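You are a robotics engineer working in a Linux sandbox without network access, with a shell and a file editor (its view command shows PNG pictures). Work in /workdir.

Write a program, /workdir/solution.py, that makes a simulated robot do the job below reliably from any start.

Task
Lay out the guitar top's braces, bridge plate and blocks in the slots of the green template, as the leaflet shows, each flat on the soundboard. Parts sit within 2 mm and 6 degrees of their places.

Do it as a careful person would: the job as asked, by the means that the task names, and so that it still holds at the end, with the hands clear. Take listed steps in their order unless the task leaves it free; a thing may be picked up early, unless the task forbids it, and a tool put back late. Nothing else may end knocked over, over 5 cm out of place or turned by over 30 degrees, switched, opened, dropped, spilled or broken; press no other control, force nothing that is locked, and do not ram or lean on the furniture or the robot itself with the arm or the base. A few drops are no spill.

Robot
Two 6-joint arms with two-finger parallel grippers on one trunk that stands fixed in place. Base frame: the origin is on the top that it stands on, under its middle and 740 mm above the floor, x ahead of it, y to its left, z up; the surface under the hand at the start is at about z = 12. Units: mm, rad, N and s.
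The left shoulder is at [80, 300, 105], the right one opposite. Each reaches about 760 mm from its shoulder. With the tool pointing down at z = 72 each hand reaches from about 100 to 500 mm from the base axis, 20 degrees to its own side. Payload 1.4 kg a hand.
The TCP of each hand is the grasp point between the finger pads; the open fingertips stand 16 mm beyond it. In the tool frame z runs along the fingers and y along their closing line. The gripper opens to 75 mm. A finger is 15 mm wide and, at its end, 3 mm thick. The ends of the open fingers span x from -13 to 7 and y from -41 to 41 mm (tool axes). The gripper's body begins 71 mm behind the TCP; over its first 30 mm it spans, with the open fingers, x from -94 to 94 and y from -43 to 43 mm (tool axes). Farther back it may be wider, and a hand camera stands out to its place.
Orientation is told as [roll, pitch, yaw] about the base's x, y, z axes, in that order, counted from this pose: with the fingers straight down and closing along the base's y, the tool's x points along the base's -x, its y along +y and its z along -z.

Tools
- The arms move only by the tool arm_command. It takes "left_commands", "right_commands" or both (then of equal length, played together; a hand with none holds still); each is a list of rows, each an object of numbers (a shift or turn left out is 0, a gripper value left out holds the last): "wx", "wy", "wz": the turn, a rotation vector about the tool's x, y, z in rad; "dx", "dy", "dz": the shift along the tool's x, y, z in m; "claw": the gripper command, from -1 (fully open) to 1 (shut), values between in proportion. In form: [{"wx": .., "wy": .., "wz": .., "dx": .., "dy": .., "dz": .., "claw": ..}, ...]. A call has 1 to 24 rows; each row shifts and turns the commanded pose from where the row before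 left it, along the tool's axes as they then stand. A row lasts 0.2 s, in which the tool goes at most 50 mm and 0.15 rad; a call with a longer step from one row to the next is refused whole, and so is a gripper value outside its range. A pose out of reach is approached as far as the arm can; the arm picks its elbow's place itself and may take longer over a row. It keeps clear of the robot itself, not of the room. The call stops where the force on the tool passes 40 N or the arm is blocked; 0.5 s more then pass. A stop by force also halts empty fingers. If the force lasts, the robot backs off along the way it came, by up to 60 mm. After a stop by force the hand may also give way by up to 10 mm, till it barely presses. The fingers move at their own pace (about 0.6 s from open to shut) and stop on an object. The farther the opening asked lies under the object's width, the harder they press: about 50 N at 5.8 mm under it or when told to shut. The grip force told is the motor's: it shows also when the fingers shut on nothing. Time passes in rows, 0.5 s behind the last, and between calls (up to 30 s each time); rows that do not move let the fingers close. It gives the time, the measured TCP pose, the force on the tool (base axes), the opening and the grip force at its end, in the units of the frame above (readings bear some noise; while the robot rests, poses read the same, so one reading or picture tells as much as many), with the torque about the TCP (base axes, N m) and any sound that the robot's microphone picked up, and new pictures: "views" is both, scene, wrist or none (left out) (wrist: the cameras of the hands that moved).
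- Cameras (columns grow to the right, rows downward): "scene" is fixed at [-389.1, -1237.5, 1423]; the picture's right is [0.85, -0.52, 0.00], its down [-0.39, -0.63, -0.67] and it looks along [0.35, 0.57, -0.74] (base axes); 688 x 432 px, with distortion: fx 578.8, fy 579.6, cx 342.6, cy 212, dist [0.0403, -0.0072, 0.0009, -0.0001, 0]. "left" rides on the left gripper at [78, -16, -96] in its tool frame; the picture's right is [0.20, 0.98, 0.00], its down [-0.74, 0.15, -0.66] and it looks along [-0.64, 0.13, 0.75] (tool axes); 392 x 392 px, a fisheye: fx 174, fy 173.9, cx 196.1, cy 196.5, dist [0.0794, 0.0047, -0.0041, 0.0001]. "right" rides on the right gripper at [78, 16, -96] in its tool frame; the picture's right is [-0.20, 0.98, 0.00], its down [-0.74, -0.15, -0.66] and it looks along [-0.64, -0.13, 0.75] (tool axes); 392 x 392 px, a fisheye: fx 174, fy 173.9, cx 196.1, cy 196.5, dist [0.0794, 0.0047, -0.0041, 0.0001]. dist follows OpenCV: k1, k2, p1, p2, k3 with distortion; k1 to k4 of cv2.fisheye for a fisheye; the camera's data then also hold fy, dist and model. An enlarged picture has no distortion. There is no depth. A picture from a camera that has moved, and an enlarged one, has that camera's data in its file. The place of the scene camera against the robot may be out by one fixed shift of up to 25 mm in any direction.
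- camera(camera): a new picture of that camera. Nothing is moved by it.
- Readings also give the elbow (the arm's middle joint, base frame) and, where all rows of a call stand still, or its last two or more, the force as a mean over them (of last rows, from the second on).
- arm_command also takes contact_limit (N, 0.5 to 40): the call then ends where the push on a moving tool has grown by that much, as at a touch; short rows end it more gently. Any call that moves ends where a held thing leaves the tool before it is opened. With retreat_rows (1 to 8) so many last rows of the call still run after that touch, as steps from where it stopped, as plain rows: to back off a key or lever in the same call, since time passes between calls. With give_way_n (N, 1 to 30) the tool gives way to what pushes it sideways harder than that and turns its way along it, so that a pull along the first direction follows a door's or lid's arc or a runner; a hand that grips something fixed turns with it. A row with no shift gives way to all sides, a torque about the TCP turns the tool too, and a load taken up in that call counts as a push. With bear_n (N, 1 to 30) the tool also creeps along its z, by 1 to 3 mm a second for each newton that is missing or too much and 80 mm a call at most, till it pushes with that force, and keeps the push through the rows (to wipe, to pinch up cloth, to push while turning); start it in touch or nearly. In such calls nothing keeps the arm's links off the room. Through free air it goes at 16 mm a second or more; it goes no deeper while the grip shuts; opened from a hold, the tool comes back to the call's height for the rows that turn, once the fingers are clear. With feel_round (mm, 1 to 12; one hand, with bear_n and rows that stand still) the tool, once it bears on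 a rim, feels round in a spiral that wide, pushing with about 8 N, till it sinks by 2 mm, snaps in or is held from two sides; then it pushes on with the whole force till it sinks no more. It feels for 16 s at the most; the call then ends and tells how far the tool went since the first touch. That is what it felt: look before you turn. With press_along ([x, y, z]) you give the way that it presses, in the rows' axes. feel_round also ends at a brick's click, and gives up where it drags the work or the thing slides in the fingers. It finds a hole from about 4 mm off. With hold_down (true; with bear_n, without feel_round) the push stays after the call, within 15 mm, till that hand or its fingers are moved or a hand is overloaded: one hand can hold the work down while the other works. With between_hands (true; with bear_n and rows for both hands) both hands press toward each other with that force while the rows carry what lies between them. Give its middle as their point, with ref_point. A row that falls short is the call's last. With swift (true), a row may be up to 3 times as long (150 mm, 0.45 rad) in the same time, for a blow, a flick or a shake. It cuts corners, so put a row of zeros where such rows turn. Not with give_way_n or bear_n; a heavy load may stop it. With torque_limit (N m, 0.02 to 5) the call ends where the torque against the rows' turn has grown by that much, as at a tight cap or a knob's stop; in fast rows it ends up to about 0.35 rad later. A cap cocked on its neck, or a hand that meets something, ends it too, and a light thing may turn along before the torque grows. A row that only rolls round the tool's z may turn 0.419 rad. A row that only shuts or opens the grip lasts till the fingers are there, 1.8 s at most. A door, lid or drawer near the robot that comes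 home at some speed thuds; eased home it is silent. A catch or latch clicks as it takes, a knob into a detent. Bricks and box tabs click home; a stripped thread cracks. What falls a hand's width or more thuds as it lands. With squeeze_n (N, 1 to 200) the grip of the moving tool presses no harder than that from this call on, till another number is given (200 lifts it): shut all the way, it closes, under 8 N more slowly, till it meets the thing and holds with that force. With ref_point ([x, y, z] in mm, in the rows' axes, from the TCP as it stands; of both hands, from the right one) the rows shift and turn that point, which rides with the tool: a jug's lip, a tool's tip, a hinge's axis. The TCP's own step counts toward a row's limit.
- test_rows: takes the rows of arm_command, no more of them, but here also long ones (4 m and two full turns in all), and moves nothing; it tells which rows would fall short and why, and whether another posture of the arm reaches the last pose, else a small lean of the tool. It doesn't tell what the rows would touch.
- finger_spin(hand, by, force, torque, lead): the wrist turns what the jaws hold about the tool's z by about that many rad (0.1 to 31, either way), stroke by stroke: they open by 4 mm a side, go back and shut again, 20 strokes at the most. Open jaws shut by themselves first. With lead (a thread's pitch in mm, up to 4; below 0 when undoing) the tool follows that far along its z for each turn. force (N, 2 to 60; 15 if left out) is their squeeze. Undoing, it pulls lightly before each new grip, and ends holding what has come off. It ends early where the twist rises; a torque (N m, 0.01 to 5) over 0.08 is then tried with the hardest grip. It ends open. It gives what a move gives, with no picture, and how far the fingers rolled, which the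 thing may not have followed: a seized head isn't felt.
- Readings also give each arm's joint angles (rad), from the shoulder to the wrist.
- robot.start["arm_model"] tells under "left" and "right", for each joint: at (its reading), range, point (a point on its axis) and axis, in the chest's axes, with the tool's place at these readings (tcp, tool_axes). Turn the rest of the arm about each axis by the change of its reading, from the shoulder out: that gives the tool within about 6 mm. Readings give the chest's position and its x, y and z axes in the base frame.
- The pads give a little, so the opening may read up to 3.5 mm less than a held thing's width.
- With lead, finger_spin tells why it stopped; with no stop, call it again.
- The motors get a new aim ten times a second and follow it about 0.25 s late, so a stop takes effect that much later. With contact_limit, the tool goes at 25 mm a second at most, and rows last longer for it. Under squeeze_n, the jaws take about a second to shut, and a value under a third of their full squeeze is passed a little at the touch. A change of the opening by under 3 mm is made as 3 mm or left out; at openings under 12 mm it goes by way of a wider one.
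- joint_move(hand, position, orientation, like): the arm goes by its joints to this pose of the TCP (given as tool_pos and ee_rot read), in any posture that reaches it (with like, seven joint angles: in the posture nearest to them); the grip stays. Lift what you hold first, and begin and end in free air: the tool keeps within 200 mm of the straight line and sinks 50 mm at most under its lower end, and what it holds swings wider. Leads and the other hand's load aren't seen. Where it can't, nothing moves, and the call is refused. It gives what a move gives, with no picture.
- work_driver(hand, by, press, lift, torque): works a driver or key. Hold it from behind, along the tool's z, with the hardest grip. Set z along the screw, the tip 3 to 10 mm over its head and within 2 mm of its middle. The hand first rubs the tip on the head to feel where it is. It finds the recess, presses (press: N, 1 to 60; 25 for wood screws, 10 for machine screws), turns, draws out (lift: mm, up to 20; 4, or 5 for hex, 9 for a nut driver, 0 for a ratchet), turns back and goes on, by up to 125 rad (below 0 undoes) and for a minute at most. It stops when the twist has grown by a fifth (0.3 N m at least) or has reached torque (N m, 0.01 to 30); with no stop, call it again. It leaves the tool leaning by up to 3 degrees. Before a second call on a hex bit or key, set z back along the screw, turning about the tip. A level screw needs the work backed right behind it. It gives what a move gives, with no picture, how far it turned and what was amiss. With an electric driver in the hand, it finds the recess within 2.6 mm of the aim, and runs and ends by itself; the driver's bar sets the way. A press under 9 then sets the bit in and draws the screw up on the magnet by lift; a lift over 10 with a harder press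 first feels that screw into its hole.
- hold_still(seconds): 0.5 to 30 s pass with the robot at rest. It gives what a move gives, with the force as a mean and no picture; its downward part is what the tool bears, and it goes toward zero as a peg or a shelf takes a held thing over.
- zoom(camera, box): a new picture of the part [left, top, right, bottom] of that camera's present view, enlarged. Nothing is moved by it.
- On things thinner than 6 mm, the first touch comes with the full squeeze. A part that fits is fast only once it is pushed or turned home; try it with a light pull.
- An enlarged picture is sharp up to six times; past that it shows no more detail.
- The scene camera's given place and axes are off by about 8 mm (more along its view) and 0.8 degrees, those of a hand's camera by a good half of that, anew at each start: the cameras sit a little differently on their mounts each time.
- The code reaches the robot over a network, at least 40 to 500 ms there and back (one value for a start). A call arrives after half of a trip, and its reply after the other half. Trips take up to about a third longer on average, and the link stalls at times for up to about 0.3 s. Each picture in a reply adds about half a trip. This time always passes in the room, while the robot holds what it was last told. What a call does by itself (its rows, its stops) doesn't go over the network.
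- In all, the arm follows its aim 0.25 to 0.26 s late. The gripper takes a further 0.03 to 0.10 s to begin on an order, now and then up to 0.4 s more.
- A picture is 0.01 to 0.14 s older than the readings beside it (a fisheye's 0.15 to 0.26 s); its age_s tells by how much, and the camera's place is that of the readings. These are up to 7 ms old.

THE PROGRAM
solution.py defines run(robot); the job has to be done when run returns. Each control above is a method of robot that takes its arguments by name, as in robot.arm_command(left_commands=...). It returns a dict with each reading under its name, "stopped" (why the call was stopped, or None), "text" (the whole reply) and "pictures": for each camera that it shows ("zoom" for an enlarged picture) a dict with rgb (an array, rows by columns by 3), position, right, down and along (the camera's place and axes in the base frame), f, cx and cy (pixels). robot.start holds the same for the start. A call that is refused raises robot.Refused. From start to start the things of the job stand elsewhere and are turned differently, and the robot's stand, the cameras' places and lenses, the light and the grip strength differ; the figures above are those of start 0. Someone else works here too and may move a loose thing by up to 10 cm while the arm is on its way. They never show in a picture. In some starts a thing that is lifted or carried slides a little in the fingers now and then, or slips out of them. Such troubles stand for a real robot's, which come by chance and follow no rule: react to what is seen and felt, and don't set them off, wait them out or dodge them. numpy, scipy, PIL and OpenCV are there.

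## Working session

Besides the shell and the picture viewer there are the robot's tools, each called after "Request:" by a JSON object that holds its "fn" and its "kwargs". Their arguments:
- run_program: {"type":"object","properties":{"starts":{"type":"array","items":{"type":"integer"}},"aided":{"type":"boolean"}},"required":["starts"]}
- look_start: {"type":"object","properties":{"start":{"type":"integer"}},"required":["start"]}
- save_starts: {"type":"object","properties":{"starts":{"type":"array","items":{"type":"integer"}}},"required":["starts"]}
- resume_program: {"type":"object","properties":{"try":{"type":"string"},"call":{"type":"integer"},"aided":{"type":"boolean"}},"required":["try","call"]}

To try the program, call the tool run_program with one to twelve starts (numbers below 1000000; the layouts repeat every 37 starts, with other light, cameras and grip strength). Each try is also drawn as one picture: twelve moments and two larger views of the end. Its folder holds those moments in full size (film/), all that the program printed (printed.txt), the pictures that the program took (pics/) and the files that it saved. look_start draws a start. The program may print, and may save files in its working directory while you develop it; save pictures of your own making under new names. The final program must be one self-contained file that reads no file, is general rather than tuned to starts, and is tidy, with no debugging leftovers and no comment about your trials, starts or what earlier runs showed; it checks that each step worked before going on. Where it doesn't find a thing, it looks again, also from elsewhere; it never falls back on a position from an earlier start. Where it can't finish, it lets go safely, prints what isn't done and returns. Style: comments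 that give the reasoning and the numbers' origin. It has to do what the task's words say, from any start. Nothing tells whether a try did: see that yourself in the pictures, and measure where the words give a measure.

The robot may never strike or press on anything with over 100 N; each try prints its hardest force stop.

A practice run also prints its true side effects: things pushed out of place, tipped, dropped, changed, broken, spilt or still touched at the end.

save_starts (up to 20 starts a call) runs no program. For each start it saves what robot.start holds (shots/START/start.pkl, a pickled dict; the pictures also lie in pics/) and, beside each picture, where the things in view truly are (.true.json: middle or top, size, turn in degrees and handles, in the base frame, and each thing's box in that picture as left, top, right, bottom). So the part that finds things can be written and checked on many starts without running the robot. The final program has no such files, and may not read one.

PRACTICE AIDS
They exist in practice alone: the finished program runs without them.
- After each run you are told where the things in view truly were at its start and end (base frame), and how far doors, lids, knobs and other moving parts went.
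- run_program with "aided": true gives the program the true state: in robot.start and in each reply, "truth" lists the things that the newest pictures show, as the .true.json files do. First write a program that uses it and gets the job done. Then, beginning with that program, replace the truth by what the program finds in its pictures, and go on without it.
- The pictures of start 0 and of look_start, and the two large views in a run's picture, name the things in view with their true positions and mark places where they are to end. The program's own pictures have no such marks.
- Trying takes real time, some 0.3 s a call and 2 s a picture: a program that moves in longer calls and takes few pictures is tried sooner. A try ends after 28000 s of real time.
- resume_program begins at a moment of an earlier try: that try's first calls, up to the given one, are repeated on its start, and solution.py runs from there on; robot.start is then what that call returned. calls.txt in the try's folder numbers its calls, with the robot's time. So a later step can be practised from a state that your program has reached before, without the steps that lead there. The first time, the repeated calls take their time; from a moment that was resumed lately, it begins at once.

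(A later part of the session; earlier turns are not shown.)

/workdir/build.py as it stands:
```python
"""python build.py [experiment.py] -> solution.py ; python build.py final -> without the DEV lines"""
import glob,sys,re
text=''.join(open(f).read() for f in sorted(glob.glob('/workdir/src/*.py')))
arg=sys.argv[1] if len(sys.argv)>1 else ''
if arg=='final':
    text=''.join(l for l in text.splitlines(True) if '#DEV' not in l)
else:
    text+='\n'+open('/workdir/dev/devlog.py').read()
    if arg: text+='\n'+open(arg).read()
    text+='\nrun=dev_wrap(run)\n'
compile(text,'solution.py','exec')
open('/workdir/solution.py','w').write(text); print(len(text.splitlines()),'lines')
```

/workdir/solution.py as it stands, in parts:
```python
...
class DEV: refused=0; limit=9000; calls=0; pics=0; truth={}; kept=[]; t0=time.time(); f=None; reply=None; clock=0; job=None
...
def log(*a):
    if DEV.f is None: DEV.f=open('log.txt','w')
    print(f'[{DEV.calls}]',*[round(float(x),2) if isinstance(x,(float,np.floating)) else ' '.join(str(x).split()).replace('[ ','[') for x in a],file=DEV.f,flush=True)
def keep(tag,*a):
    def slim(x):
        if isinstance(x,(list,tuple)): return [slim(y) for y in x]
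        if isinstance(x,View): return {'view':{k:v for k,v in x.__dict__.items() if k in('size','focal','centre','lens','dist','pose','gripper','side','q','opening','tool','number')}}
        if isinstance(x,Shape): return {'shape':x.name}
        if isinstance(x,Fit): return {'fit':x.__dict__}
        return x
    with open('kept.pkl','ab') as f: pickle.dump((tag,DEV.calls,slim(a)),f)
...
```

```bash
cd /workdir; mkdir -p dev/src_067 && cp src/* dev/src_067/
for r in 1037 1041 112 106; do echo == $r; grep -v "glide off\|\] box\|settle\|sight \|CHECKPOINT\|FOUND" runs/067_start$r/log.txt | grep -B5 -A1 "SETBACK.*flat" | cut -c1-170 | head -24; done; echo == 39;  grep -v "glide off\|\] box\|settle\|sight \|CHECKPOINT\|FOUND" runs/067_start39/log.txt | grep -B6 -A1 "SETBACK.*\(plate\|stopped\)" | cut -c1-170 | head -30
```

```text
== 1037
[137] ===== 0 flat brace [514. 378.5 -0.1 -0.4 -0. 131.4]
[138] plan relay flat brace inf 3.3 left True 0.02 [0.4 -0. 16.5 180. 5. -0. ] 15.0 [440. 490. 0. 0. 0. -148.3]
[149] track flat brace 1.0 70 [-1. -0.4 0.2 0. 0. -0.1] z 0.24
[151] track flat brace 0.94 66 [-1.2 1.4 0.2 -0. 0. -0.1] z 0.48
[153] floor at 10.17 part 0.48 [0. 8.] rise 1.69 planned 0.37 True
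[153] SETBACK something lies under the fingers beside the flat brace
[156] explore [510. 380. 0.]
== 1041
[141] ===== 0 flat brace [259.1 -57.3 -0.8 -2.1 -0.5 -6.1]
[142] plan relay flat brace inf 4.01 left True 0.0 [1. 0. 16. 180. 0. 180.] 15.0 [260. 20. 0. 0. 0. 10.8]
[149] track flat brace 1.0 70 [-1.9 1.7 -0.1 0.1 -0.2 -0.2] z 0.76
[151] track flat brace 0.91 64 [-0.4 -0.1 -0.3 0. -0.1 -0.2] z 0.42
[154] floor at 9.16 part 0.44 [0. 8.] rise 0.73 planned -0.23 True
[154] SETBACK something lies under the fingers beside the flat brace
[157] explore [260. -60. 0.]
--
[193] track flat brace 0.95 41 [-1.1 -0.2 -0. -0.3 0.4 -0.5] z 46.63
[202] laid True [1.4 -1.2 2.2 -0.3 -0.8 0. ]
[205] ===== 0 flat brace [432.6 -1.8 1.7 0. 0. 34. ]
[206] plan direct flat brace 0.08 right [-6.4 0. 21.2 180. -8. 180. ]
[213] track flat brace 0.0 0 [0. 0. 0. -0. 0. -0.] z 1.67
[213] SETBACK the flat brace is not where it was
[216] explore [430. 0. 0.]
== 112
[116] ===== 0 flat brace [514.2 378.4 0.9 -0.4 0. -48.9]
[117] plan relay flat brace inf 3.65 left True 0.02 [-0.4 0. 16.5 180. 5. 180. ] 15.0 [210. 440. 0. 0. 0. 75.2]
[124] track flat brace 0.99 69 [-0.5 0.9 -0.3 0.1 -0. 0.1] z 0.63
[126] track flat brace 0.97 68 [1.1 -1.1 0.6 0. -0.1 -0.1] z 1.2
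[131] floor at 6.3 part 1.2 [0. 8.] rise -2.9 planned 1.08 True
[131] SETBACK something lies under the fingers beside the flat brace
[134] explore [510. 380. 0.]
== 106
[147] plan relay flat brace inf 5.5 left False 4.66 [-6.4 -1.4 18.1 -173.6 -19.9 -2.2] 15.0 [180. 520. 0. 0. 0. -175.4]
[154] track flat brace 1.0 50 [2.2 -1.6 -0.2 0.1 -0.3 -0.4] z 6.35
[156] track flat brace 0.96 46 [0.3 -0.1 0.4 0.1 0.2 -0. ] z 6.76
[164] floor at 2.74 part 6.76 [0. 8.] rise 2.74 planned -0.64 False
[166] shut 0.0 [2.8 3.5 -2.2 -0.8 0.8 -0.1]
[166] SETBACK the fingers missed the flat brace
[169] explore [240. 460. 0.]
--
[178] plan relay flat brace inf 5.48 left False 4.63 [13.2 -1.4 18.1 -173.8 -14.9 -1.6] 15.0 [190. 520. 0. 0. 0. 2.8]
[184] track flat brace 1.0 46 [0.8 -0.6 0.8 0.1 -0.3 -0.4] z 6.38
[186] track flat brace 0.97 37 [0.1 0.1 0.1 -0. -0.1 -0.1] z 6.4
[195] floor at 2.05 part 6.48 [0. 8.] rise 2.05 planned -0.61 False
[197] shut 0.0 [2.4 4. -1.7 -1. 0.7 -0.1]
[197] SETBACK the fingers missed the flat brace
[200] explore [240. 460. 0.]
--
[205] ===== 0 flat brace [240.9 462.9 0.8 1.7 -0.7 168.1]
[206] plan relay flat brace inf 3.28 left True 0.23 [22.1 0. 16.6 180. -10. 180. ] 15.0 [230. 540. 0. 0. 0. 8.1]
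[212] track flat brace 1.0 70 [-2.4 -0.5 0.8 0.1 0. -0.8] z 1.77
[214] track flat brace 0.96 67 [0. -0.1 -0.3 0. 0. -0.1] z 1.49
[220] floor at 6.35 part 1.69 [0. 8.] rise -3.34 planned 1.2 True
[220] SETBACK something lies under the fingers beside the flat brace
[223] explore [240. 460. 0.]
== 39
[259] ===== 1 bridge plate [79.5 -769.7 0.9 0. 0. 12.9]
[260] plan direct bridge plate 0.0 right [1. 0. 18. 180. 0. 180.]
[265] track bridge plate 1.0 73 [-2.9 -0. 0.2 0. 0.4 -0.2] z 1.13
[267] track bridge plate 1.0 73 [-1.3 0.7 -0. 0. 0.1 -0.1] z 1.09
[270] floor at 2.33 part 1.08 [0.] rise 1.25 planned 3.0 True
[273] shut 0.0 [0.5 0.8 -2.2 -0.1 0.2 -0.1]
[273] SETBACK the fingers missed the bridge plate
[276] explore [80. -770. 0.]
--
[282] plan relay bridge plate inf 3.32 right True 0.09 [-13.7 0. 16.5 180. 5. 180. ] 34.0 [180. -740. 0. 0. 0. -52.]
[288] track bridge plate 1.0 73 [-1. -0.1 -0.7 0.1 0.6 0.1] z 1.76
[290] track bridge plate 1.0 73 [2. 0.2 0. 0. 0.2 0.1] z 1.75
[297] floor at 3.6 part 1.98 [0. 8.] rise 1.02 planned 2.08 True
[300] STOPPED stopped in row 1 (right hand): the force on the tool passed its limit at 44 N (the readings are from after the stop); the commanded pose is now the measured
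[301] stop stopped in row 1 (right hand): the force on the tool passed its limit at 44 N (the readings are from after the stop); the commanded pose is now the measured on
[301] SETBACK the right arm was stopped: stopped in row 1 (right hand): the force on the tool passed its limit at 44 N (the readings are from after the stop); the command
[304] explore [80. -760. 0.]
```

```bash
cd /workdir && python build.py final && cp solution.py dev/final_067.py && awk 'length>120' solution.py | wc -l; grep -c "DEV\|log(\|keep(\|checkpoint" solution.py; grep -n "open(\|pickle\|import " solution.py; python -m pyflakes solution.py 2>&1 | head; wc solution.py; sed -n 1,60p solution.py; grep -n -i "start [0-9]\|run 0\|trial\|tried\|earlier" solution.py
```

```text
2573 lines
0
5
16:import collections
17:import contextlib
18:import functools
19:import itertools
21:import cv2
22:import numpy as np
23:from scipy.linalg import block_diag
24:from scipy.ndimage import distance_transform_edt, gaussian_filter1d, map_coordinates
25:from scipy.optimize import least_squares
26:from scipy.sparse.csgraph import dijkstra
27:from scipy.spatial import ConvexHull
28:from scipy.spatial.transform import Rotation
python3.13: No module named pyflakes
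  2573  17557 142357 solution.py
"""Lay out a guitar top's braces, bridge plate and blocks in the slots of the green template.

The slots leave half a mm of play, while the soft arms err by several mm and degrees. So the program

1. finds where each hand's camera sits by looking at the fingers, looks all round for free space, and
   calibrates both arms on the template;
2. finds each part by its wood's colour, and tells which it is by fitting the kit's outlines to enlarged views;
3. takes the parts in the leaflet's order. One that no hand can seat from where it lies is first laid down
   at a handier place, raked nearer, or set upright;
4. sees the held part and its slot in the same pictures, and works the part in along the slot's walls;
5. looks at each seated part from two sides, and at all of them again at the end.

A step that has not worked raises a Setback. The hands are then freed, and the part is looked for anew.
"""

import collections
import contextlib
import functools
import itertools

import cv2
import numpy as np
from scipy.linalg import block_diag
from scipy.ndimage import distance_transform_edt, gaussian_filter1d, map_coordinates
from scipy.optimize import least_squares
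from scipy.sparse.csgraph import dijkstra
from scipy.spatial import ConvexHull
from scipy.spatial.transform import Rotation

# ----------------------------------------------------------------------------------------------
# Geometry. Units are mm and rad; a pose is a 4 x 4 matrix.
# ----------------------------------------------------------------------------------------------

UP = np.array([0.0, 0.0, 1.0])
TOOL_DOWN = np.diag([-1.0, 1.0, -1.0, 1.0])  # the tool's axes at zero roll, pitch and yaw


def shift(x=0.0, y=0.0, z=0.0):
    """A translation; arrays give a stack of them."""
    pose = np.tile(np.eye(4), np.broadcast(x, y, z).shape + (1, 1))
    pose[..., 0, 3], pose[..., 1, 3], pose[..., 2, 3] = x, y, z
    return pose


def turn(axis, angle):
    """A rotation about x, y or z (axis 0, 1, 2); an array gives a stack of them."""
    i, j = (axis + 1) % 3, (axis + 2) % 3
    pose = np.tile(np.eye(4), np.shape(angle) + (1, 1))
    pose[..., i, i] = pose[..., j, j] = np.cos(angle)
    pose[..., j, i] = np.sin(angle)
    pose[..., i, j] = -pose[..., j, i]
    return pose


def flat_pose(x, y, z, yaw):
    return shift(x, y, z) @ turn(2, yaw)


def frame(axes, origin):
    """The pose whose axes are nearest to the given columns."""
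877:    # Two blocks that overlap in the view make one patch, so its halves are tried too.
```

```bash
cd /workdir; grep -n "DEV\|log(\|keep(\|checkpoint" solution.py; cmp solution.py dev/final_067.py && echo same
```

```text
611:            shade = np.log(cv2.GaussianBlur(view.rgb, (0, 0), 1.2) + 10)
721:    return np.log(rgb + 5) @ np.array([-0.65, 1, -0.35], np.float32)
726:    return np.log(rgb + 5) @ np.array([1, 0, -1], np.float32)
914:            looks = gaussian_filter1d(np.c_[np.log(rgb[:, 1] + 5), 3 * tint(rgb)], 2, axis=0)
1410:        cost = (3 * norm(ways - toward) + 3 * abs(np.log(spans / distance))
same
```

Request:
{"fn": "run_program", "kwargs": {"starts": [103,104,107,109,111,113,114,115,116,117,119,120]}}

```text
start 103: the program ran to its end; ended at 2566 s after 1177 calls; force stops 0; side effects: none; picture: runs/068_start103/film.png
truly, at the start (base frame, mm): lower cross brace middle [320.0, -7.0, 8.0], turned 15.0 degrees; upper cross brace middle [463.0, -513.0, 8.0], turned 1.0 degrees; transverse bar middle [318.0, 218.0, 8.0], turned -171.0 degrees; flat brace middle [250.0, 72.0, 7.0], turned 5.0 degrees; long tone bar middle [281.0, -605.0, 7.0], turned -18.0 degrees; short tone bar middle [175.0, -444.0, 7.0], turned -84.0 degrees; long finger brace middle [346.0, 152.0, 6.0], turned -160.0 degrees; short finger brace middle [500.0, 51.0, 6.0], turned 158.0 degrees; long finger brace middle [368.0, -715.0, 6.0], turned -129.0 degrees; short finger brace middle [151.0, -579.0, 6.0], turned -49.0 degrees; bridge plate middle [419.0, -597.0, 10.0], turned 0.0 degrees; neck block middle [489.0, 149.0, 29.0], turned -120.0 degrees; end block middle [406.0, 112.0, 33.0], turned 7.0 degrees; pickup cover middle [429.0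, 340.0, 12.0], turned -95.0 degrees; maple spacer middle [359.0, 285.0, 5.0], turned -87.0 degrees; pole piece middle [299.0, 315.0, 19.0], turned -90.0 degrees
truly, at the end (base frame, mm): lower cross brace middle [382.0, -258.0, 23.0], turned -45.0 degrees; upper cross brace middle [326.0, -258.0, 23.0], turned -135.0 degrees; transverse bar middle [355.0, -116.0, 23.0], turned -180.0 degrees; flat brace middle [353.0, -93.0, 18.0], turned 0.0 degrees; long tone bar middle [341.0, -355.0, 22.0], turned 20.0 degrees; short tone bar middle [384.0, -382.0, 22.0], turned 20.0 degrees; long finger brace middle [440.0, -262.0, 21.0], turned -135.0 degrees; short finger brace middle [466.0, -301.0, 21.0], turned -135.0 degrees; long finger brace middle [267.0, -262.0, 21.0], turned 135.0 degrees; short finger brace middle [242.0, -302.0, 21.0], turned -45.0 degrees; bridge plate middle [354.0, -289.0, 17.0], turned -90.0 degrees; neck block middle [354.0, -68.0, 44.0], turned -90.0 degrees; end block middle [354.0, -439.0, 48.0], turned -90.0 degrees; bar magnet middle [247.0, 530.0, 5.0], turned -86.0 degrees; pickup base plate middle [254.0, 695.0, 18.0], turned -90.0 degrees; pole piece middle [299.0, 275.0, 19.0], turned -90.0 degrees
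Setback with the transverse bar: the transverse bar is not where it was.
All parts sit in their slots.

start 104: the program ran to its end; ended at 2115 s after 963 calls; force stops 0; side effects: none; picture: runs/068_start104/film.png
truly, at the start (base frame, mm): lower cross brace middle [450.0, 4.0, 8.0], turned -4.0 degrees; upper cross brace middle [181.0, -492.0, 8.0], turned 3.0 degrees; transverse bar middle [182.0, 187.0, 8.0], turned 25.0 degrees; flat brace middle [277.0, 104.0, 8.0], turned -13.0 degrees; long tone bar middle [145.0, -614.0, 7.0], turned 117.0 degrees; short tone bar middle [277.0, -661.0, 7.0], turned -43.0 degrees; long finger brace middle [156.0, -75.0, 6.0], turned 127.0 degrees; short finger brace middle [534.0, 94.0, 6.0], turned 88.0 degrees; long finger brace middle [482.0, -621.0, 6.0], turned -44.0 degrees; short finger brace middle [360.0, -556.0, 6.0], turned -9.0 degrees; bridge plate middle [419.0, -597.0, 10.0], turned 0.0 degrees; neck block middle [232.0, 44.0, 29.0], turned -113.0 degrees; end block middle [427.0, 115.0, 33.0], turned -40.0 degrees; pickup cover middle [429.0, 340.0, 12.0], turned -95.0 degrees; maple spacer middle [359.0, 285.0, 5.0], turned -87.0 degrees; pole piece middle [299.0, 315.0, 19.0], turned -90.0 degrees
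truly, at the end (base frame, mm): lower cross brace middle [382.0, -258.0, 23.0], turned -45.0 degrees; upper cross brace middle [325.0, -259.0, 23.0], turned -135.0 degrees; transverse bar middle [355.0, -116.0, 23.0], turned 0.0 degrees; flat brace middle [353.0, -93.0, 18.0], turned -180.0 degrees; long tone bar middle [341.0, -355.0, 22.0], turned -160.0 degrees; short tone bar middle [383.0, -382.0, 22.0], turned 20.0 degrees; long finger brace middle [441.0, -263.0, 21.0], turned 45.0 degrees; short finger brace middle [242.0, -302.0, 21.0], turned 135.0 degrees; long finger brace middle [268.0, -263.0, 21.0], turned -45.0 degrees; short finger brace middle [467.0, -302.0, 21.0], turned 45.0 degrees; bridge plate middle [355.0, -289.0, 17.0], turned -91.0 degrees; neck block middle [354.0, -67.0, 44.0], turned 90.0 degrees; end block middle [354.0, -438.0, 48.0], turned -90.0 degrees; pole piece middle [299.0, 395.0, 19.0], turned -90.0 degrees; pole piece middle [299.0, 355.0, 19.0], turned -90.0 degrees; pole piece middle [299.0, 315.0, 19.0], turned -90.0 degrees
Setback with the neck block: the right arm was stopped: the part has left the hand.
All parts sit in their slots.

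start 107: the program ran to its end; ended at 1660 s after 872 calls; force stops 0; side effects: none; picture: runs/068_start107/film.png
truly, at the start (base frame, mm): lower cross brace middle [218.0, 51.0, 8.0], turned 167.0 degrees; upper cross brace middle [341.0, -423.0, 8.0], turned 0.0 degrees; transverse bar middle [411.0, 236.0, 8.0], turned 118.0 degrees; flat brace middle [235.0, 168.0, 3.0], turned -10.0 degrees; long tone bar middle [217.0, -532.0, 7.0], turned -7.0 degrees; short tone bar middle [167.0, -678.0, 7.0], turned -120.0 degrees; long finger brace middle [249.0, 235.0, 6.0], turned -124.0 degrees; short finger brace middle [57.0, 137.0, 6.0], turned -29.0 degrees; long finger brace middle [539.0, -434.0, 6.0], turned -8.0 degrees; short finger brace middle [242.0, -625.0, 6.0], turned 128.0 degrees; bridge plate middle [369.0, -547.0, 10.0], turned 0.0 degrees; neck block middle [192.0, 266.0, 29.0], turned 21.0 degrees; end block middle [409.0, 79.0, 33.0], turned -11.0 degrees; pickup cover middle [379.0, 390.0, 12.0], turned -95.0 degrees; maple spacer middle [309.0, 335.0, 5.0], turned -87.0 degrees; pole piece middle [249.0, 325.0, 19.0], turned -90.0 degrees
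truly, at the end (base frame, mm): lower cross brace middle [332.0, -208.0, 23.0], turned -45.0 degrees; upper cross brace middle [276.0, -208.0, 23.0], turned -135.0 degrees; transverse bar middle [305.0, -66.0, 23.0], turned -180.0 degrees; flat brace middle [303.0, -43.0, 18.0], turned 0.0 degrees; long tone bar middle [291.0, -305.0, 22.0], turned 20.0 degrees; short tone bar middle [334.0, -332.0, 22.0], turned 20.0 degrees; long finger brace middle [217.0, -213.0, 21.0], turned 135.0 degrees; short finger brace middle [191.0, -251.0, 21.0], turned 135.0 degrees; long finger brace middle [390.0, -212.0, 21.0], turned 45.0 degrees; short finger brace middle [417.0, -252.0, 21.0], turned -135.0 degrees; bridge plate middle [304.0, -239.0, 17.0], turned -90.0 degrees; neck block middle [304.0, -18.0, 44.0], turned 90.0 degrees; end block middle [304.0, -389.0, 48.0], turned -90.0 degrees; pole piece middle [204.0, 445.0, 19.0], turned -90.0 degrees; pole piece middle [249.0, 445.0, 19.0], turned -90.0 degrees; pole piece middle [249.0, 365.0, 19.0], turned -90.0 degrees
All parts sit in their slots.

start 109: the program ran to its end; ended at 1980 s after 941 calls; force stops 0; side effects: none; picture: runs/068_start109/film.png
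truly, at the start (base frame, mm): lower cross brace middle [297.0, 341.0, 8.0], turned -6.0 degrees; upper cross brace middle [334.0, -146.0, 8.0], turned -3.0 degrees; transverse bar middle [273.0, 390.0, 8.0], turned 3.0 degrees; flat brace middle [298.0, 487.0, 3.0], turned -7.0 degrees; long tone bar middle [243.0, -338.0, 7.0], turned 173.0 degrees; short tone bar middle [-7.0, -156.0, 7.0], turned -132.0 degrees; long finger brace middle [174.0, 501.0, 6.0], turned -6.0 degrees; short finger brace middle [45.0, 490.0, 6.0], turned -104.0 degrees; long finger brace middle [552.0, -179.0, 6.0], turned 145.0 degrees; short finger brace middle [151.0, -215.0, 6.0], turned -40.0 degrees; bridge plate middle [369.0, -247.0, 10.0], turned 0.0 degrees; neck block middle [363.0, 562.0, 29.0], turned -127.0 degrees; end block middle [446.0, 405.0, 33.0], turned 9.0 degrees; leaflet middle [573.0, 130.0, 133.0], turned -91.0 degrees; maple spacer middle [309.0, 635.0, 5.0], turned -87.0 degrees; pole piece middle [249.0, 625.0, 19.0], turned -90.0 degrees
truly, at the end (base frame, mm): lower cross brace middle [332.0, 92.0, 23.0], turned -45.0 degrees; upper cross brace middle [276.0, 92.0, 23.0], turned -135.0 degrees; transverse bar middle [303.0, 234.0, 23.0], turned 0.0 degrees; flat brace middle [304.0, 257.0, 18.0], turned 0.0 degrees; long tone bar middle [291.0, -5.0, 22.0], turned -160.0 degrees; short tone bar middle [334.0, -32.0, 22.0], turned -160.0 degrees; long finger brace middle [218.0, 88.0, 21.0], turned 135.0 degrees; short finger brace middle [192.0, 48.0, 21.0], turned 135.0 degrees; long finger brace middle [391.0, 88.0, 21.0], turned -135.0 degrees; short finger brace middle [417.0, 49.0, 21.0], turned -135.0 degrees; bridge plate middle [304.0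, 61.0, 17.0], turned -90.0 degrees; neck block middle [304.0, 284.0, 44.0], turned 90.0 degrees; end block middle [304.0, -88.0, 48.0], turned -90.0 degrees; pole piece middle [204.0, 625.0, 19.0], turned -90.0 degrees; pole piece middle [249.0, 625.0, 19.0], turned -90.0 degrees; pole piece middle [204.0, 665.0, 19.0], turned -90.0 degrees
All parts sit in their slots.

start 111: the program ran to its end; ended at 2061 s after 1014 calls; force stops 0; side effects: none; picture: runs/068_start111/film.png
truly, at the start (base frame, mm): lower cross brace middle [360.0, 31.0, 8.0], turned 10.0 degrees; upper cross brace middle [383.0, -484.0, 8.0], turned 4.0 degrees; transverse bar middle [336.0, -28.0, 8.0], turned -1.0 degrees; flat brace middle [279.0, 106.0, 8.0], turned 6.0 degrees; long tone bar middle [294.0, -541.0, 7.0], turned 0.0 degrees; short tone bar middle [60.0, -453.0, 7.0], turned -139.0 degrees; long finger brace middle [89.0, -130.0, 6.0], turned -116.0 degrees; short finger brace middle [122.0, 50.0, 6.0], turned -14.0 degrees; long finger brace middle [210.0, -604.0, 6.0], turned 117.0 degrees; short finger brace middle [150.0, -464.0, 6.0], turned 140.0 degrees; bridge plate middle [421.0, -596.0, 10.0], turned 3.0 degrees; neck block middle [268.0, 189.0, 29.0], turned 120.0 degrees; end block middle [473.0, 115.0, 33.0], turned 24.0 degrees; pickup cover middle [429.0, 340.0, 12.0], turned -95.0 degrees; maple spacer middle [359.0, 285.0, 5.0], turned -87.0 degrees; pole piece middle [299.0, 315.0, 19.0], turned -90.0 degrees
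truly, at the end (base frame, mm): lower cross brace middle [382.0, -258.0, 23.0], turned -45.0 degrees; upper cross brace middle [325.0, -259.0, 23.0], turned -135.0 degrees; transverse bar middle [353.0, -116.0, 23.0], turned 0.0 degrees; flat brace middle [354.0, -93.0, 18.0], turned 180.0 degrees; long tone bar middle [341.0, -355.0, 22.0], turned 20.0 degrees; short tone bar middle [383.0, -382.0, 22.0], turned 20.0 degrees; long finger brace middle [440.0, -262.0, 21.0], turned 45.0 degrees; short finger brace middle [242.0, -301.0, 21.0], turned 135.0 degrees; long finger brace middle [267.0, -262.0, 21.0], turned 135.0 degrees; bridge plate middle [354.0, -289.0, 17.0], turned -90.0 degrees; neck block middle [354.0, -67.0, 44.0], turned 90.0 degrees; end block middle [354.0, -438.0, 48.0], turned 90.0 degrees; pole piece middle [254.0, 395.0, 19.0], turned -90.0 degrees; pole piece middle [254.0, 355.0, 19.0], turned -90.0 degrees; bar magnet middle [247.0, 530.0, 5.0], turned -86.0 degrees; pole piece middle [299.0, 395.0, 19.0], turned -90.0 degrees
Setback with the transverse bar: something lies under the fingers beside the transverse bar.
All parts sit in their slots.

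start 113: the program ran to its end; ended at 1916 s after 1010 calls; force stops 0; side effects: none; picture: runs/068_start113/film.png
truly, at the start (base frame, mm): lower cross brace middle [164.0, -158.0, 8.0], turned -9.0 degrees; upper cross brace middle [416.0, -629.0, 8.0], turned -5.0 degrees; transverse bar middle [234.0, 5.0, 8.0], turned -16.0 degrees; flat brace middle [160.0, -66.0, 10.0], turned -13.0 degrees; long tone bar middle [140.0, -847.0, 7.0], turned -15.0 degrees; short tone bar middle [124.0, -650.0, 7.0], turned 172.0 degrees; long finger brace middle [589.0, -58.0, 6.0], turned 36.0 degrees; short finger brace middle [465.0, -71.0, 6.0], turned -32.0 degrees; long finger brace middle [46.0, -459.0, 6.0], turned -73.0 degrees; short finger brace middle [503.0, -712.0, 6.0], turned -98.0 degrees; bridge plate middle [375.0, -750.0, 10.0], turned 3.0 degrees; neck block middle [349.0, -96.0, 29.0], turned 0.0 degrees; end block middle [391.0, -14.0, 33.0], turned -2.0 degrees; pickup cover middle [379.0, 190.0, 12.0], turned -95.0 degrees; leaflet middle [538.0, 380.0, 133.0], turned -90.0 degrees; maple spacer middle [309.0, 235.0, 5.0], turned -93.0 degrees
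truly, at the end (base frame, mm): lower cross brace middle [332.0, -409.0, 23.0], turned -45.0 degrees; upper cross brace middle [275.0, -409.0, 23.0], turned -135.0 degrees; transverse bar middle [304.0, -266.0, 23.0], turned -180.0 degrees; flat brace middle [304.0, -243.0, 18.0], turned 0.0 degrees; long tone bar middle [291.0, -505.0, 22.0], turned -160.0 degrees; short tone bar middle [334.0, -532.0, 22.0], turned 20.0 degrees; long finger brace middle [218.0, -412.0, 21.0], turned 135.0 degrees; short finger brace middle [192.0, -451.0, 21.0], turned -45.0 degrees; long finger brace middle [391.0, -413.0, 21.0], turned -135.0 degrees; short finger brace middle [416.0, -452.0, 21.0], turned 45.0 degrees; bridge plate middle [305.0, -439.0, 17.0], turned -90.0 degrees; neck block middle [304.0, -217.0, 44.0], turned -90.0 degrees; end block middle [304.0, -588.0, 48.0], turned -91.0 degrees; pickup base plate middle [204.0, 545.0, 18.0], turned -90.0 degrees; bar magnet middle [197.0, 380.0, 5.0], turned -86.0 degrees; wound coil middle [284.0, 545.0, 6.0], turned -94.0 degrees
All parts sit in their slots.

start 114: the program ran to its end; ended at 1917 s after 1009 calls; force stops 0; side effects: none; picture: runs/068_start114/film.png
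truly, at the start (base frame, mm): lower cross brace middle [376.0, -2.0, 8.0], turned -1.0 degrees; upper cross brace middle [567.0, -654.0, 8.0], turned 71.0 degrees; transverse bar middle [428.0, 38.0, 8.0], turned -1.0 degrees; flat brace middle [196.0, 43.0, 3.0], turned -13.0 degrees; long tone bar middle [242.0, -703.0, 7.0], turned 92.0 degrees; short tone bar middle [321.0, -512.0, 7.0], turned 169.0 degrees; long finger brace middle [115.0, -159.0, 6.0], turned -91.0 degrees; short finger brace middle [195.0, 165.0, 6.0], turned 172.0 degrees; long finger brace middle [173.0, -311.0, 6.0], turned 58.0 degrees; short finger brace middle [288.0, -743.0, 6.0], turned 173.0 degrees; bridge plate middle [419.0, -597.0, 10.0], turned 0.0 degrees; neck block middle [281.0, 192.0, 29.0], turned 26.0 degrees; end block middle [416.0, 128.0, 33.0], turned -41.0 degrees; pickup cover middle [429.0, 340.0, 12.0], turned -95.0 degrees; maple spacer middle [359.0, 285.0, 5.0], turned -87.0 degrees; pole piece middle [299.0, 315.0, 19.0], turned -90.0 degrees
truly, at the end (base frame, mm): lower cross brace middle [382.0, -259.0, 23.0], turned -45.0 degrees; upper cross brace middle [325.0, -259.0, 23.0], turned -135.0 degrees; transverse bar middle [355.0, -116.0, 23.0], turned 0.0 degrees; flat brace middle [353.0, -93.0, 18.0], turned 0.0 degrees; long tone bar middle [341.0, -356.0, 22.0], turned -160.0 degrees; short tone bar middle [383.0, -382.0, 22.0], turned -160.0 degrees; long finger brace middle [441.0, -262.0, 21.0], turned 45.0 degrees; short finger brace middle [467.0, -302.0, 21.0], turned -135.0 degrees; bridge plate middle [354.0, -289.0, 17.0], turned -91.0 degrees; neck block middle [354.0, -67.0, 44.0], turned 91.0 degrees; end block middle [354.0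, -438.0, 48.0], turned -90.0 degrees; pole piece middle [299.0, 275.0, 19.0], turned -90.0 degrees; maple spacer middle [359.0, 385.0, 5.0], turned -93.0 degrees; maple spacer middle [359.0, 285.0, 5.0], turned -87.0 degrees; wound coil middle [334.0, 695.0, 6.0], turned -94.0 degrees; pickup cover middle [429.0, 340.0, 12.0], turned -95.0 degrees
All parts sit in their slots.

start 115: the program ran to its end; ended at 2342 s after 1306 calls; force stops 0; side effects: none; picture: runs/068_start115/film.png
truly, at the start (base frame, mm): lower cross brace middle [260.0, 55.0, 8.0], turned -13.0 degrees; upper cross brace middle [40.0, -531.0, 8.0], turned 102.0 degrees; transverse bar middle [475.0, 121.0, 8.0], turned 3.0 degrees; flat brace middle [160.0, 154.0, 7.0], turned 12.0 degrees; long tone bar middle [430.0, -649.0, 7.0], turned -99.0 degrees; short tone bar middle [163.0, -464.0, 7.0], turned 115.0 degrees; long finger brace middle [507.0, 254.0, 6.0], turned 115.0 degrees; short finger brace middle [174.0, 207.0, 6.0], turned -130.0 degrees; long finger brace middle [265.0, -690.0, 6.0], turned -145.0 degrees; short finger brace middle [385.0, -453.0, 6.0], turned 51.0 degrees; bridge plate middle [369.0, -547.0, 10.0], turned 0.0 degrees; neck block middle [60.0, 84.0, 29.0], turned 0.0 degrees; end block middle [347.0, 237.0, 33.0], turned -17.0 degrees; pickup cover middle [379.0, 390.0, 12.0], turned -95.0 degrees; maple spacer middle [309.0, 335.0, 5.0], turned -87.0 degrees; pole piece middle [249.0, 325.0, 19.0], turned -90.0 degrees
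truly, at the end (base frame, mm): lower cross brace middle [332.0, -208.0, 23.0], turned -45.0 degrees; upper cross brace middle [275.0, -208.0, 23.0], turned -135.0 degrees; transverse bar middle [304.0, -66.0, 23.0], turned 0.0 degrees; flat brace middle [303.0, -43.0, 18.0], turned 0.0 degrees; long tone bar middle [292.0, -305.0, 22.0], turned -160.0 degrees; short tone bar middle [334.0, -332.0, 22.0], turned -160.0 degrees; long finger brace middle [391.0, -212.0, 21.0], turned -135.0 degrees; short finger brace middle [126.0, 286.0, 6.0], turned -142.0 degrees; long finger brace middle [218.0, -213.0, 21.0], turned -45.0 degrees; short finger brace middle [417.0, -251.0, 21.0], turned -135.0 degrees; bridge plate middle [304.0, -239.0, 17.0], turned -90.0 degrees; neck block middle [304.0, -17.0, 44.0], turned -90.0 degrees; end block middle [304.0, -388.0, 48.0], turned -90.0 degrees; pole piece middle [204.0, 445.0, 19.0], turned -90.0 degrees; pole piece middle [204.0, 405.0, 19.0], turned -90.0 degrees; pole piece middle [204.0, 365.0, 19.0], turned -90.0 degrees
Setback with the flat brace: the fingers missed the flat brace.
Setback with the short finger brace: the short finger brace is not where it was.
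Setback with the short finger brace: no way to move the short finger brace.
Setback with the short finger brace: no way to move the short finger brace.
Setback with the short finger brace: no way to move the short finger brace.
Setback with the short finger brace: no way to move the short finger brace.
Setback with the short finger brace: no way to move the short finger brace.
Setback with the short finger brace: no way to move the short finger brace.
Setback with the short finger brace: no way to move the short finger brace.
Setback with the short finger brace: no way to move the short finger brace.
Setback with the short finger brace: no way to move the short finger brace.
Setback with the short finger brace: no way to move the short finger brace.
Setback with the short finger brace: no way to move the short finger brace.
Setback with the short finger brace: no way to move the short finger brace.
Setback with the short finger brace: no way to move the short finger brace.
Setback with the short finger brace: no way to move the short finger brace.
Setback with the short finger brace: no way to move the short finger brace.
Setback with the short finger brace: no way to move the short finger brace.
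Setback with the short finger brace: no way to move the short finger brace.
Setback with the short finger brace: no way to move the short finger brace.
Setback with the short finger brace: no way to move the short finger brace.
Setback with the short finger brace: no way to move the short finger brace.
Setback with the short finger brace: no way to move the short finger brace.
Setback with the short finger brace: no way to move the short finger brace.
Setback with the short finger brace: no way to move the short finger brace.
Setback with the short finger brace: no way to move the short finger brace.
Setback with the short finger brace: no way to move the short finger brace.
Setback with the short finger brace: no way to move the short finger brace.
Setback with the short finger brace: no way to move the short finger brace.
Setback with the short finger brace: no way to move the short finger brace.
Setback with the short finger brace: no way to move the short finger brace.
Not in their slots: short finger brace.

start 116: the program ran to its end; ended at 2317 s after 1061 calls; force stops 0; side effects: none; picture: runs/068_start116/film.png
truly, at the start (base frame, mm): lower cross brace middle [123.0, -135.0, 8.0], turned 13.0 degrees; upper cross brace middle [174.0, -453.0, 8.0], turned 86.0 degrees; transverse bar middle [377.0, -103.0, 8.0], turned 5.0 degrees; flat brace middle [251.0, -51.0, 3.0], turned -6.0 degrees; long tone bar middle [411.0, -860.0, 7.0], turned 21.0 degrees; short tone bar middle [321.0, -573.0, 7.0], turned 6.0 degrees; long finger brace middle [129.0, -48.0, 6.0], turned -94.0 degrees; short finger brace middle [284.0, 83.0, 6.0], turned 111.0 degrees; long finger brace middle [332.0, -735.0, 6.0], turned -50.0 degrees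; short finger brace middle [323.0, -618.0, 6.0], turned 151.0 degrees; bridge plate middle [419.0, -697.0, 10.0], turned 0.0 degrees; neck block middle [212.0, 97.0, 29.0], turned -123.0 degrees; end block middle [509.0, -22.0, 33.0], turned 2.0 degrees; pickup cover middle [429.0, 240.0, 12.0], turned -95.0 degrees; maple spacer middle [359.0, 285.0, 5.0], turned -93.0 degrees; pole piece middle [299.0, 295.0, 19.0], turned -90.0 degrees
truly, at the end (base frame, mm): lower cross brace middle [382.0, -359.0, 23.0], turned -45.0 degrees; upper cross brace middle [326.0, -358.0, 23.0], turned -135.0 degrees; transverse bar middle [353.0, -216.0, 23.0], turned 0.0 degrees; flat brace middle [354.0, -193.0, 18.0], turned -180.0 degrees; long tone bar middle [342.0, -455.0, 22.0], turned 20.0 degrees; short tone bar middle [384.0, -482.0, 22.0], turned 20.0 degrees; long finger brace middle [268.0, -363.0, 21.0], turned 135.0 degrees; short finger brace middle [242.0, -401.0, 21.0], turned -45.0 degrees; long finger brace middle [441.0, -362.0, 21.0], turned 45.0 degrees; short finger brace middle [467.0, -402.0, 21.0], turned -135.0 degrees; bridge plate middle [355.0, -389.0, 17.0], turned -91.0 degrees; neck block middle [354.0, -168.0, 44.0], turned 90.0 degrees; end block middle [354.0, -538.0, 48.0], turned 90.0 degrees; bar magnet middle [247.0, 430.0, 5.0], turned -86.0 degrees; pole piece middle [254.0, 295.0, 19.0], turned -90.0 degrees; pole piece middle [299.0, 295.0, 19.0], turned -90.0 degrees
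All parts sit in their slots.

start 117: the program ran to its end; ended at 2602 s after 1296 calls; force stops 0; side effects: none; picture: runs/068_start117/film.png
truly, at the start (base frame, mm): lower cross brace middle [322.0, 1.0, 8.0], turned 2.0 degrees; upper cross brace middle [521.0, -644.0, 8.0], turned 80.0 degrees; transverse bar middle [334.0, 47.0, 8.0], turned 4.0 degrees; flat brace middle [184.0, 98.0, 8.0], turned 5.0 degrees; long tone bar middle [297.0, -568.0, 7.0], turned -99.0 degrees; short tone bar middle [103.0, -533.0, 7.0], turned -72.0 degrees; long finger brace middle [177.0, 184.0, 6.0], turned 125.0 degrees; short finger brace middle [376.0, 155.0, 6.0], turned 80.0 degrees; long finger brace middle [136.0, -421.0, 6.0], turned -47.0 degrees; short finger brace middle [457.0, -691.0, 6.0], turned 106.0 degrees; bridge plate middle [419.0, -597.0, 10.0], turned 0.0 degrees; neck block middle [551.0, 49.0, 29.0], turned -61.0 degrees; end block middle [286.0, 166.0, 33.0], turned -4.0 degrees; pickup cover middle [429.0, 340.0, 12.0], turned -95.0 degrees; maple spacer middle [359.0, 285.0, 5.0], turned -87.0 degrees; pole piece middle [299.0, 315.0, 19.0], turned -90.0 degrees
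truly, at the end (base frame, mm): lower cross brace middle [382.0, -258.0, 23.0], turned -45.0 degrees; upper cross brace middle [326.0, -258.0, 23.0], turned -135.0 degrees; transverse bar middle [353.0, -116.0, 23.0], turned 0.0 degrees; flat brace middle [353.0, -93.0, 18.0], turned 0.0 degrees; long tone bar middle [341.0, -355.0, 22.0], turned 20.0 degrees; short tone bar middle [385.0, -382.0, 22.0], turned 20.0 degrees; long finger brace middle [267.0, -263.0, 21.0], turned -45.0 degrees; short finger brace middle [376.0, 155.0, 6.0], turned 80.0 degrees; long finger brace middle [440.0, -263.0, 21.0], turned 45.0 degrees; short finger brace middle [242.0, -302.0, 21.0], turned 135.0 degrees; bridge plate middle [354.0, -289.0, 17.0], turned -90.0 degrees; neck block middle [354.0, -67.0, 44.0], turned -90.0 degrees; end block middle [354.0, -439.0, 48.0], turned -90.0 degrees; bar magnet middle [247.0, 530.0, 5.0], turned -86.0 degrees; pole piece middle [299.0, 315.0, 19.0], turned -90.0 degrees; pole piece middle [299.0, 275.0, 19.0], turned -90.0 degrees
ace: no hand gets to the slot of the short finger brace.
Setback with the short finger brace: no hand gets to the slot of the short finger brace.
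Setback with the short finger brace: no hand gets to the slot of the short finger brace.
Setback with the short finger brace: no hand gets to the slot of the short finger brace.
Setback with the short finger brace: no hand gets to the slot of the short finger brace.
Setback with the short finger brace: no hand gets to the slot of the short finger brace.
Setback with the short finger brace: no hand gets to the slot of the short finger brace.
Setback with the short finger brace: no hand gets to the slot of the short finger brace.
Setback with the short finger brace: no hand gets to the slot of the short finger brace.
Setback with the short finger brace: no hand gets to the slot of the short finger brace.
Setback with the short finger brace: no hand gets to the slot of the short finger brace.
Setback with the short finger brace: no hand gets to the slot of the short finger brace.
Setback with the short finger brace: no hand gets to the slot of the short finger brace.
Setback with the short finger brace: no hand gets to the slot of the short finger brace.
Setback with the short finger brace: no hand gets to the slot of the short finger brace.
Setback with the short finger brace: no hand gets to the slot of the short finger brace.
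Setback with the short finger brace: no hand gets to the slot of the short finger brace.
Setback with the short finger brace: no hand gets to the slot of the short finger brace.
Setback with the short finger brace: no hand gets to the slot of the short finger brace.
Setback with the short finger brace: no hand gets to the slot of the short finger brace.
Setback with the short finger brace: no hand gets to the slot of the short finger brace.
Setback with the short finger brace: no hand gets to the slot of the short finger brace.
Setback with the short finger brace: no hand gets to the slot of the short finger brace.
Setback with the short finger brace: no hand gets to the slot of the short finger brace.
Setback with the short finger brace: no hand gets to the slot of the short finger brace.
Setback with the short finger brace: no hand gets to the slot of the short finger brace.
Setback with the short finger brace: no hand gets to the slot of the short finger brace.
Setback with the short finger brace: no hand gets to the slot of the short finger brace.
Not in their slots: short finger brace.

start 119: the program ran to its end; ended at 1843 s after 909 calls; force stops 0; side effects: none; picture: runs/068_start119/film.png
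truly, at the start (base frame, mm): lower cross brace middle [585.0, 118.0, 8.0], turned -100.0 degrees; upper cross brace middle [251.0, -491.0, 8.0], turned 175.0 degrees; transverse bar middle [203.0, -14.0, 8.0], turned -169.0 degrees; flat brace middle [246.0, 66.0, 3.0], turned -11.0 degrees; long tone bar middle [233.0, -639.0, 7.0], turned 13.0 degrees; short tone bar middle [286.0, -559.0, 7.0], turned -6.0 degrees; long finger brace middle [371.0, 106.0, 6.0], turned -96.0 degrees; short finger brace middle [382.0, -16.0, 6.0], turned -134.0 degrees; long finger brace middle [248.0, -708.0, 6.0], turned 166.0 degrees; short finger brace middle [332.0, -707.0, 6.0], turned -140.0 degrees; bridge plate middle [419.0, -597.0, 10.0], turned 0.0 degrees; neck block middle [443.0, 40.0, 29.0], turned -1.0 degrees; end block middle [312.0, 188.0, 33.0], turned -25.0 degrees; pickup cover middle [429.0, 340.0, 12.0], turned -95.0 degrees; maple spacer middle [359.0, 285.0, 5.0], turned -87.0 degrees; pole piece middle [299.0, 315.0, 19.0], turned -90.0 degrees
truly, at the end (base frame, mm): lower cross brace middle [382.0, -258.0, 23.0], turned -45.0 degrees; upper cross brace middle [325.0, -259.0, 23.0], turned -135.0 degrees; transverse bar middle [354.0, -116.0, 23.0], turned 180.0 degrees; flat brace middle [353.0, -93.0, 18.0], turned 0.0 degrees; long tone bar middle [341.0, -355.0, 22.0], turned -160.0 degrees; short tone bar middle [385.0, -382.0, 22.0], turned 20.0 degrees; long finger brace middle [440.0, -262.0, 21.0], turned -135.0 degrees; short finger brace middle [466.0, -302.0, 21.0], turned -135.0 degrees; long finger brace middle [267.0, -262.0, 21.0], turned 135.0 degrees; short finger brace middle [242.0, -301.0, 21.0], turned 135.0 degrees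; bridge plate middle [354.0, -289.0, 17.0], turned -90.0 degrees; neck block middle [354.0, -67.0, 44.0], turned 90.0 degrees; end block middle [354.0, -438.0, 48.0], turned -90.0 degrees; pole piece middle [254.0, 395.0, 19.0], turned -90.0 degrees; bar magnet middle [247.0, 530.0, 5.0], turned -86.0 degrees; pole piece middle [254.0, 355.0, 19.0], turned -90.0 degrees
All parts sit in their slots.

start 120: the program ran to its end; ended at 2380 s after 1029 calls; force stops 0; side effects: none; picture: runs/068_start120/film.png
truly, at the start (base frame, mm): lower cross brace middle [146.0, -44.0, 8.0], turned 108.0 degrees; upper cross brace middle [217.0, -429.0, 8.0], turned 18.0 degrees; transverse bar middle [159.0, 244.0, 8.0], turned -101.0 degrees; flat brace middle [253.0, 124.0, 3.0], turned 0.0 degrees; long tone bar middle [350.0, -595.0, 7.0], turned 97.0 degrees; short tone bar middle [164.0, -556.0, 7.0], turned -172.0 degrees; long finger brace middle [382.0, 288.0, 6.0], turned -165.0 degrees; short finger brace middle [437.0, 183.0, 6.0], turned -19.0 degrees; short finger brace middle [287.0, -544.0, 6.0], turned 8.0 degrees; bridge plate middle [419.0, -497.0, 10.0], turned 0.0 degrees; neck block middle [241.0, 263.0, 29.0], turned 167.0 degrees; end block middle [505.0, 252.0, 33.0], turned 5.0 degrees; maple spacer middle [359.0, 385.0, 5.0], turned -87.0 degrees; pole piece middle [299.0, 375.0, 19.0], turned -90.0 degrees; pickup cover middle [429.0, 440.0, 12.0], turned -95.0 degrees; pole piece middle [299.0, 415.0, 19.0], turned -90.0 degrees
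truly, at the end (base frame, mm): upper cross brace middle [325.0, -158.0, 23.0], turned -135.0 degrees; transverse bar middle [355.0, -16.0, 23.0], turned 0.0 degrees; flat brace middle [353.0, 7.0, 18.0], turned 0.0 degrees; long tone bar middle [342.0, -255.0, 22.0], turned -160.0 degrees; short tone bar middle [383.0, -282.0, 22.0], turned -160.0 degrees; long finger brace middle [440.0, -162.0, 21.0], turned -135.0 degrees; short finger brace middle [241.0, -201.0, 21.0], turned -45.0 degrees; neck block middle [354.0, 32.0, 44.0], turned 90.0 degrees; end block middle [354.0, -338.0, 48.0], turned 90.0 degrees; pole piece middle [254.0, 455.0, 19.0], turned -90.0 degrees; pole piece middle [254.0, 495.0, 19.0], turned -90.0 degrees; pole piece middle [254.0, 415.0, 19.0], turned -90.0 degrees; pole piece middle [254.0, 375.0, 19.0], turned -90.0 degrees; pole piece middle [299.0, 455.0, 19.0], turned -90.0 degrees; pole piece middle [299.0, 495.0, 19.0], turned -90.0 degrees; pole piece middle [299.0, 415.0, 19.0], turned -90.0 degrees
Setback with the long finger brace: the long finger brace is not where it was.
All parts sit in their slots.
```

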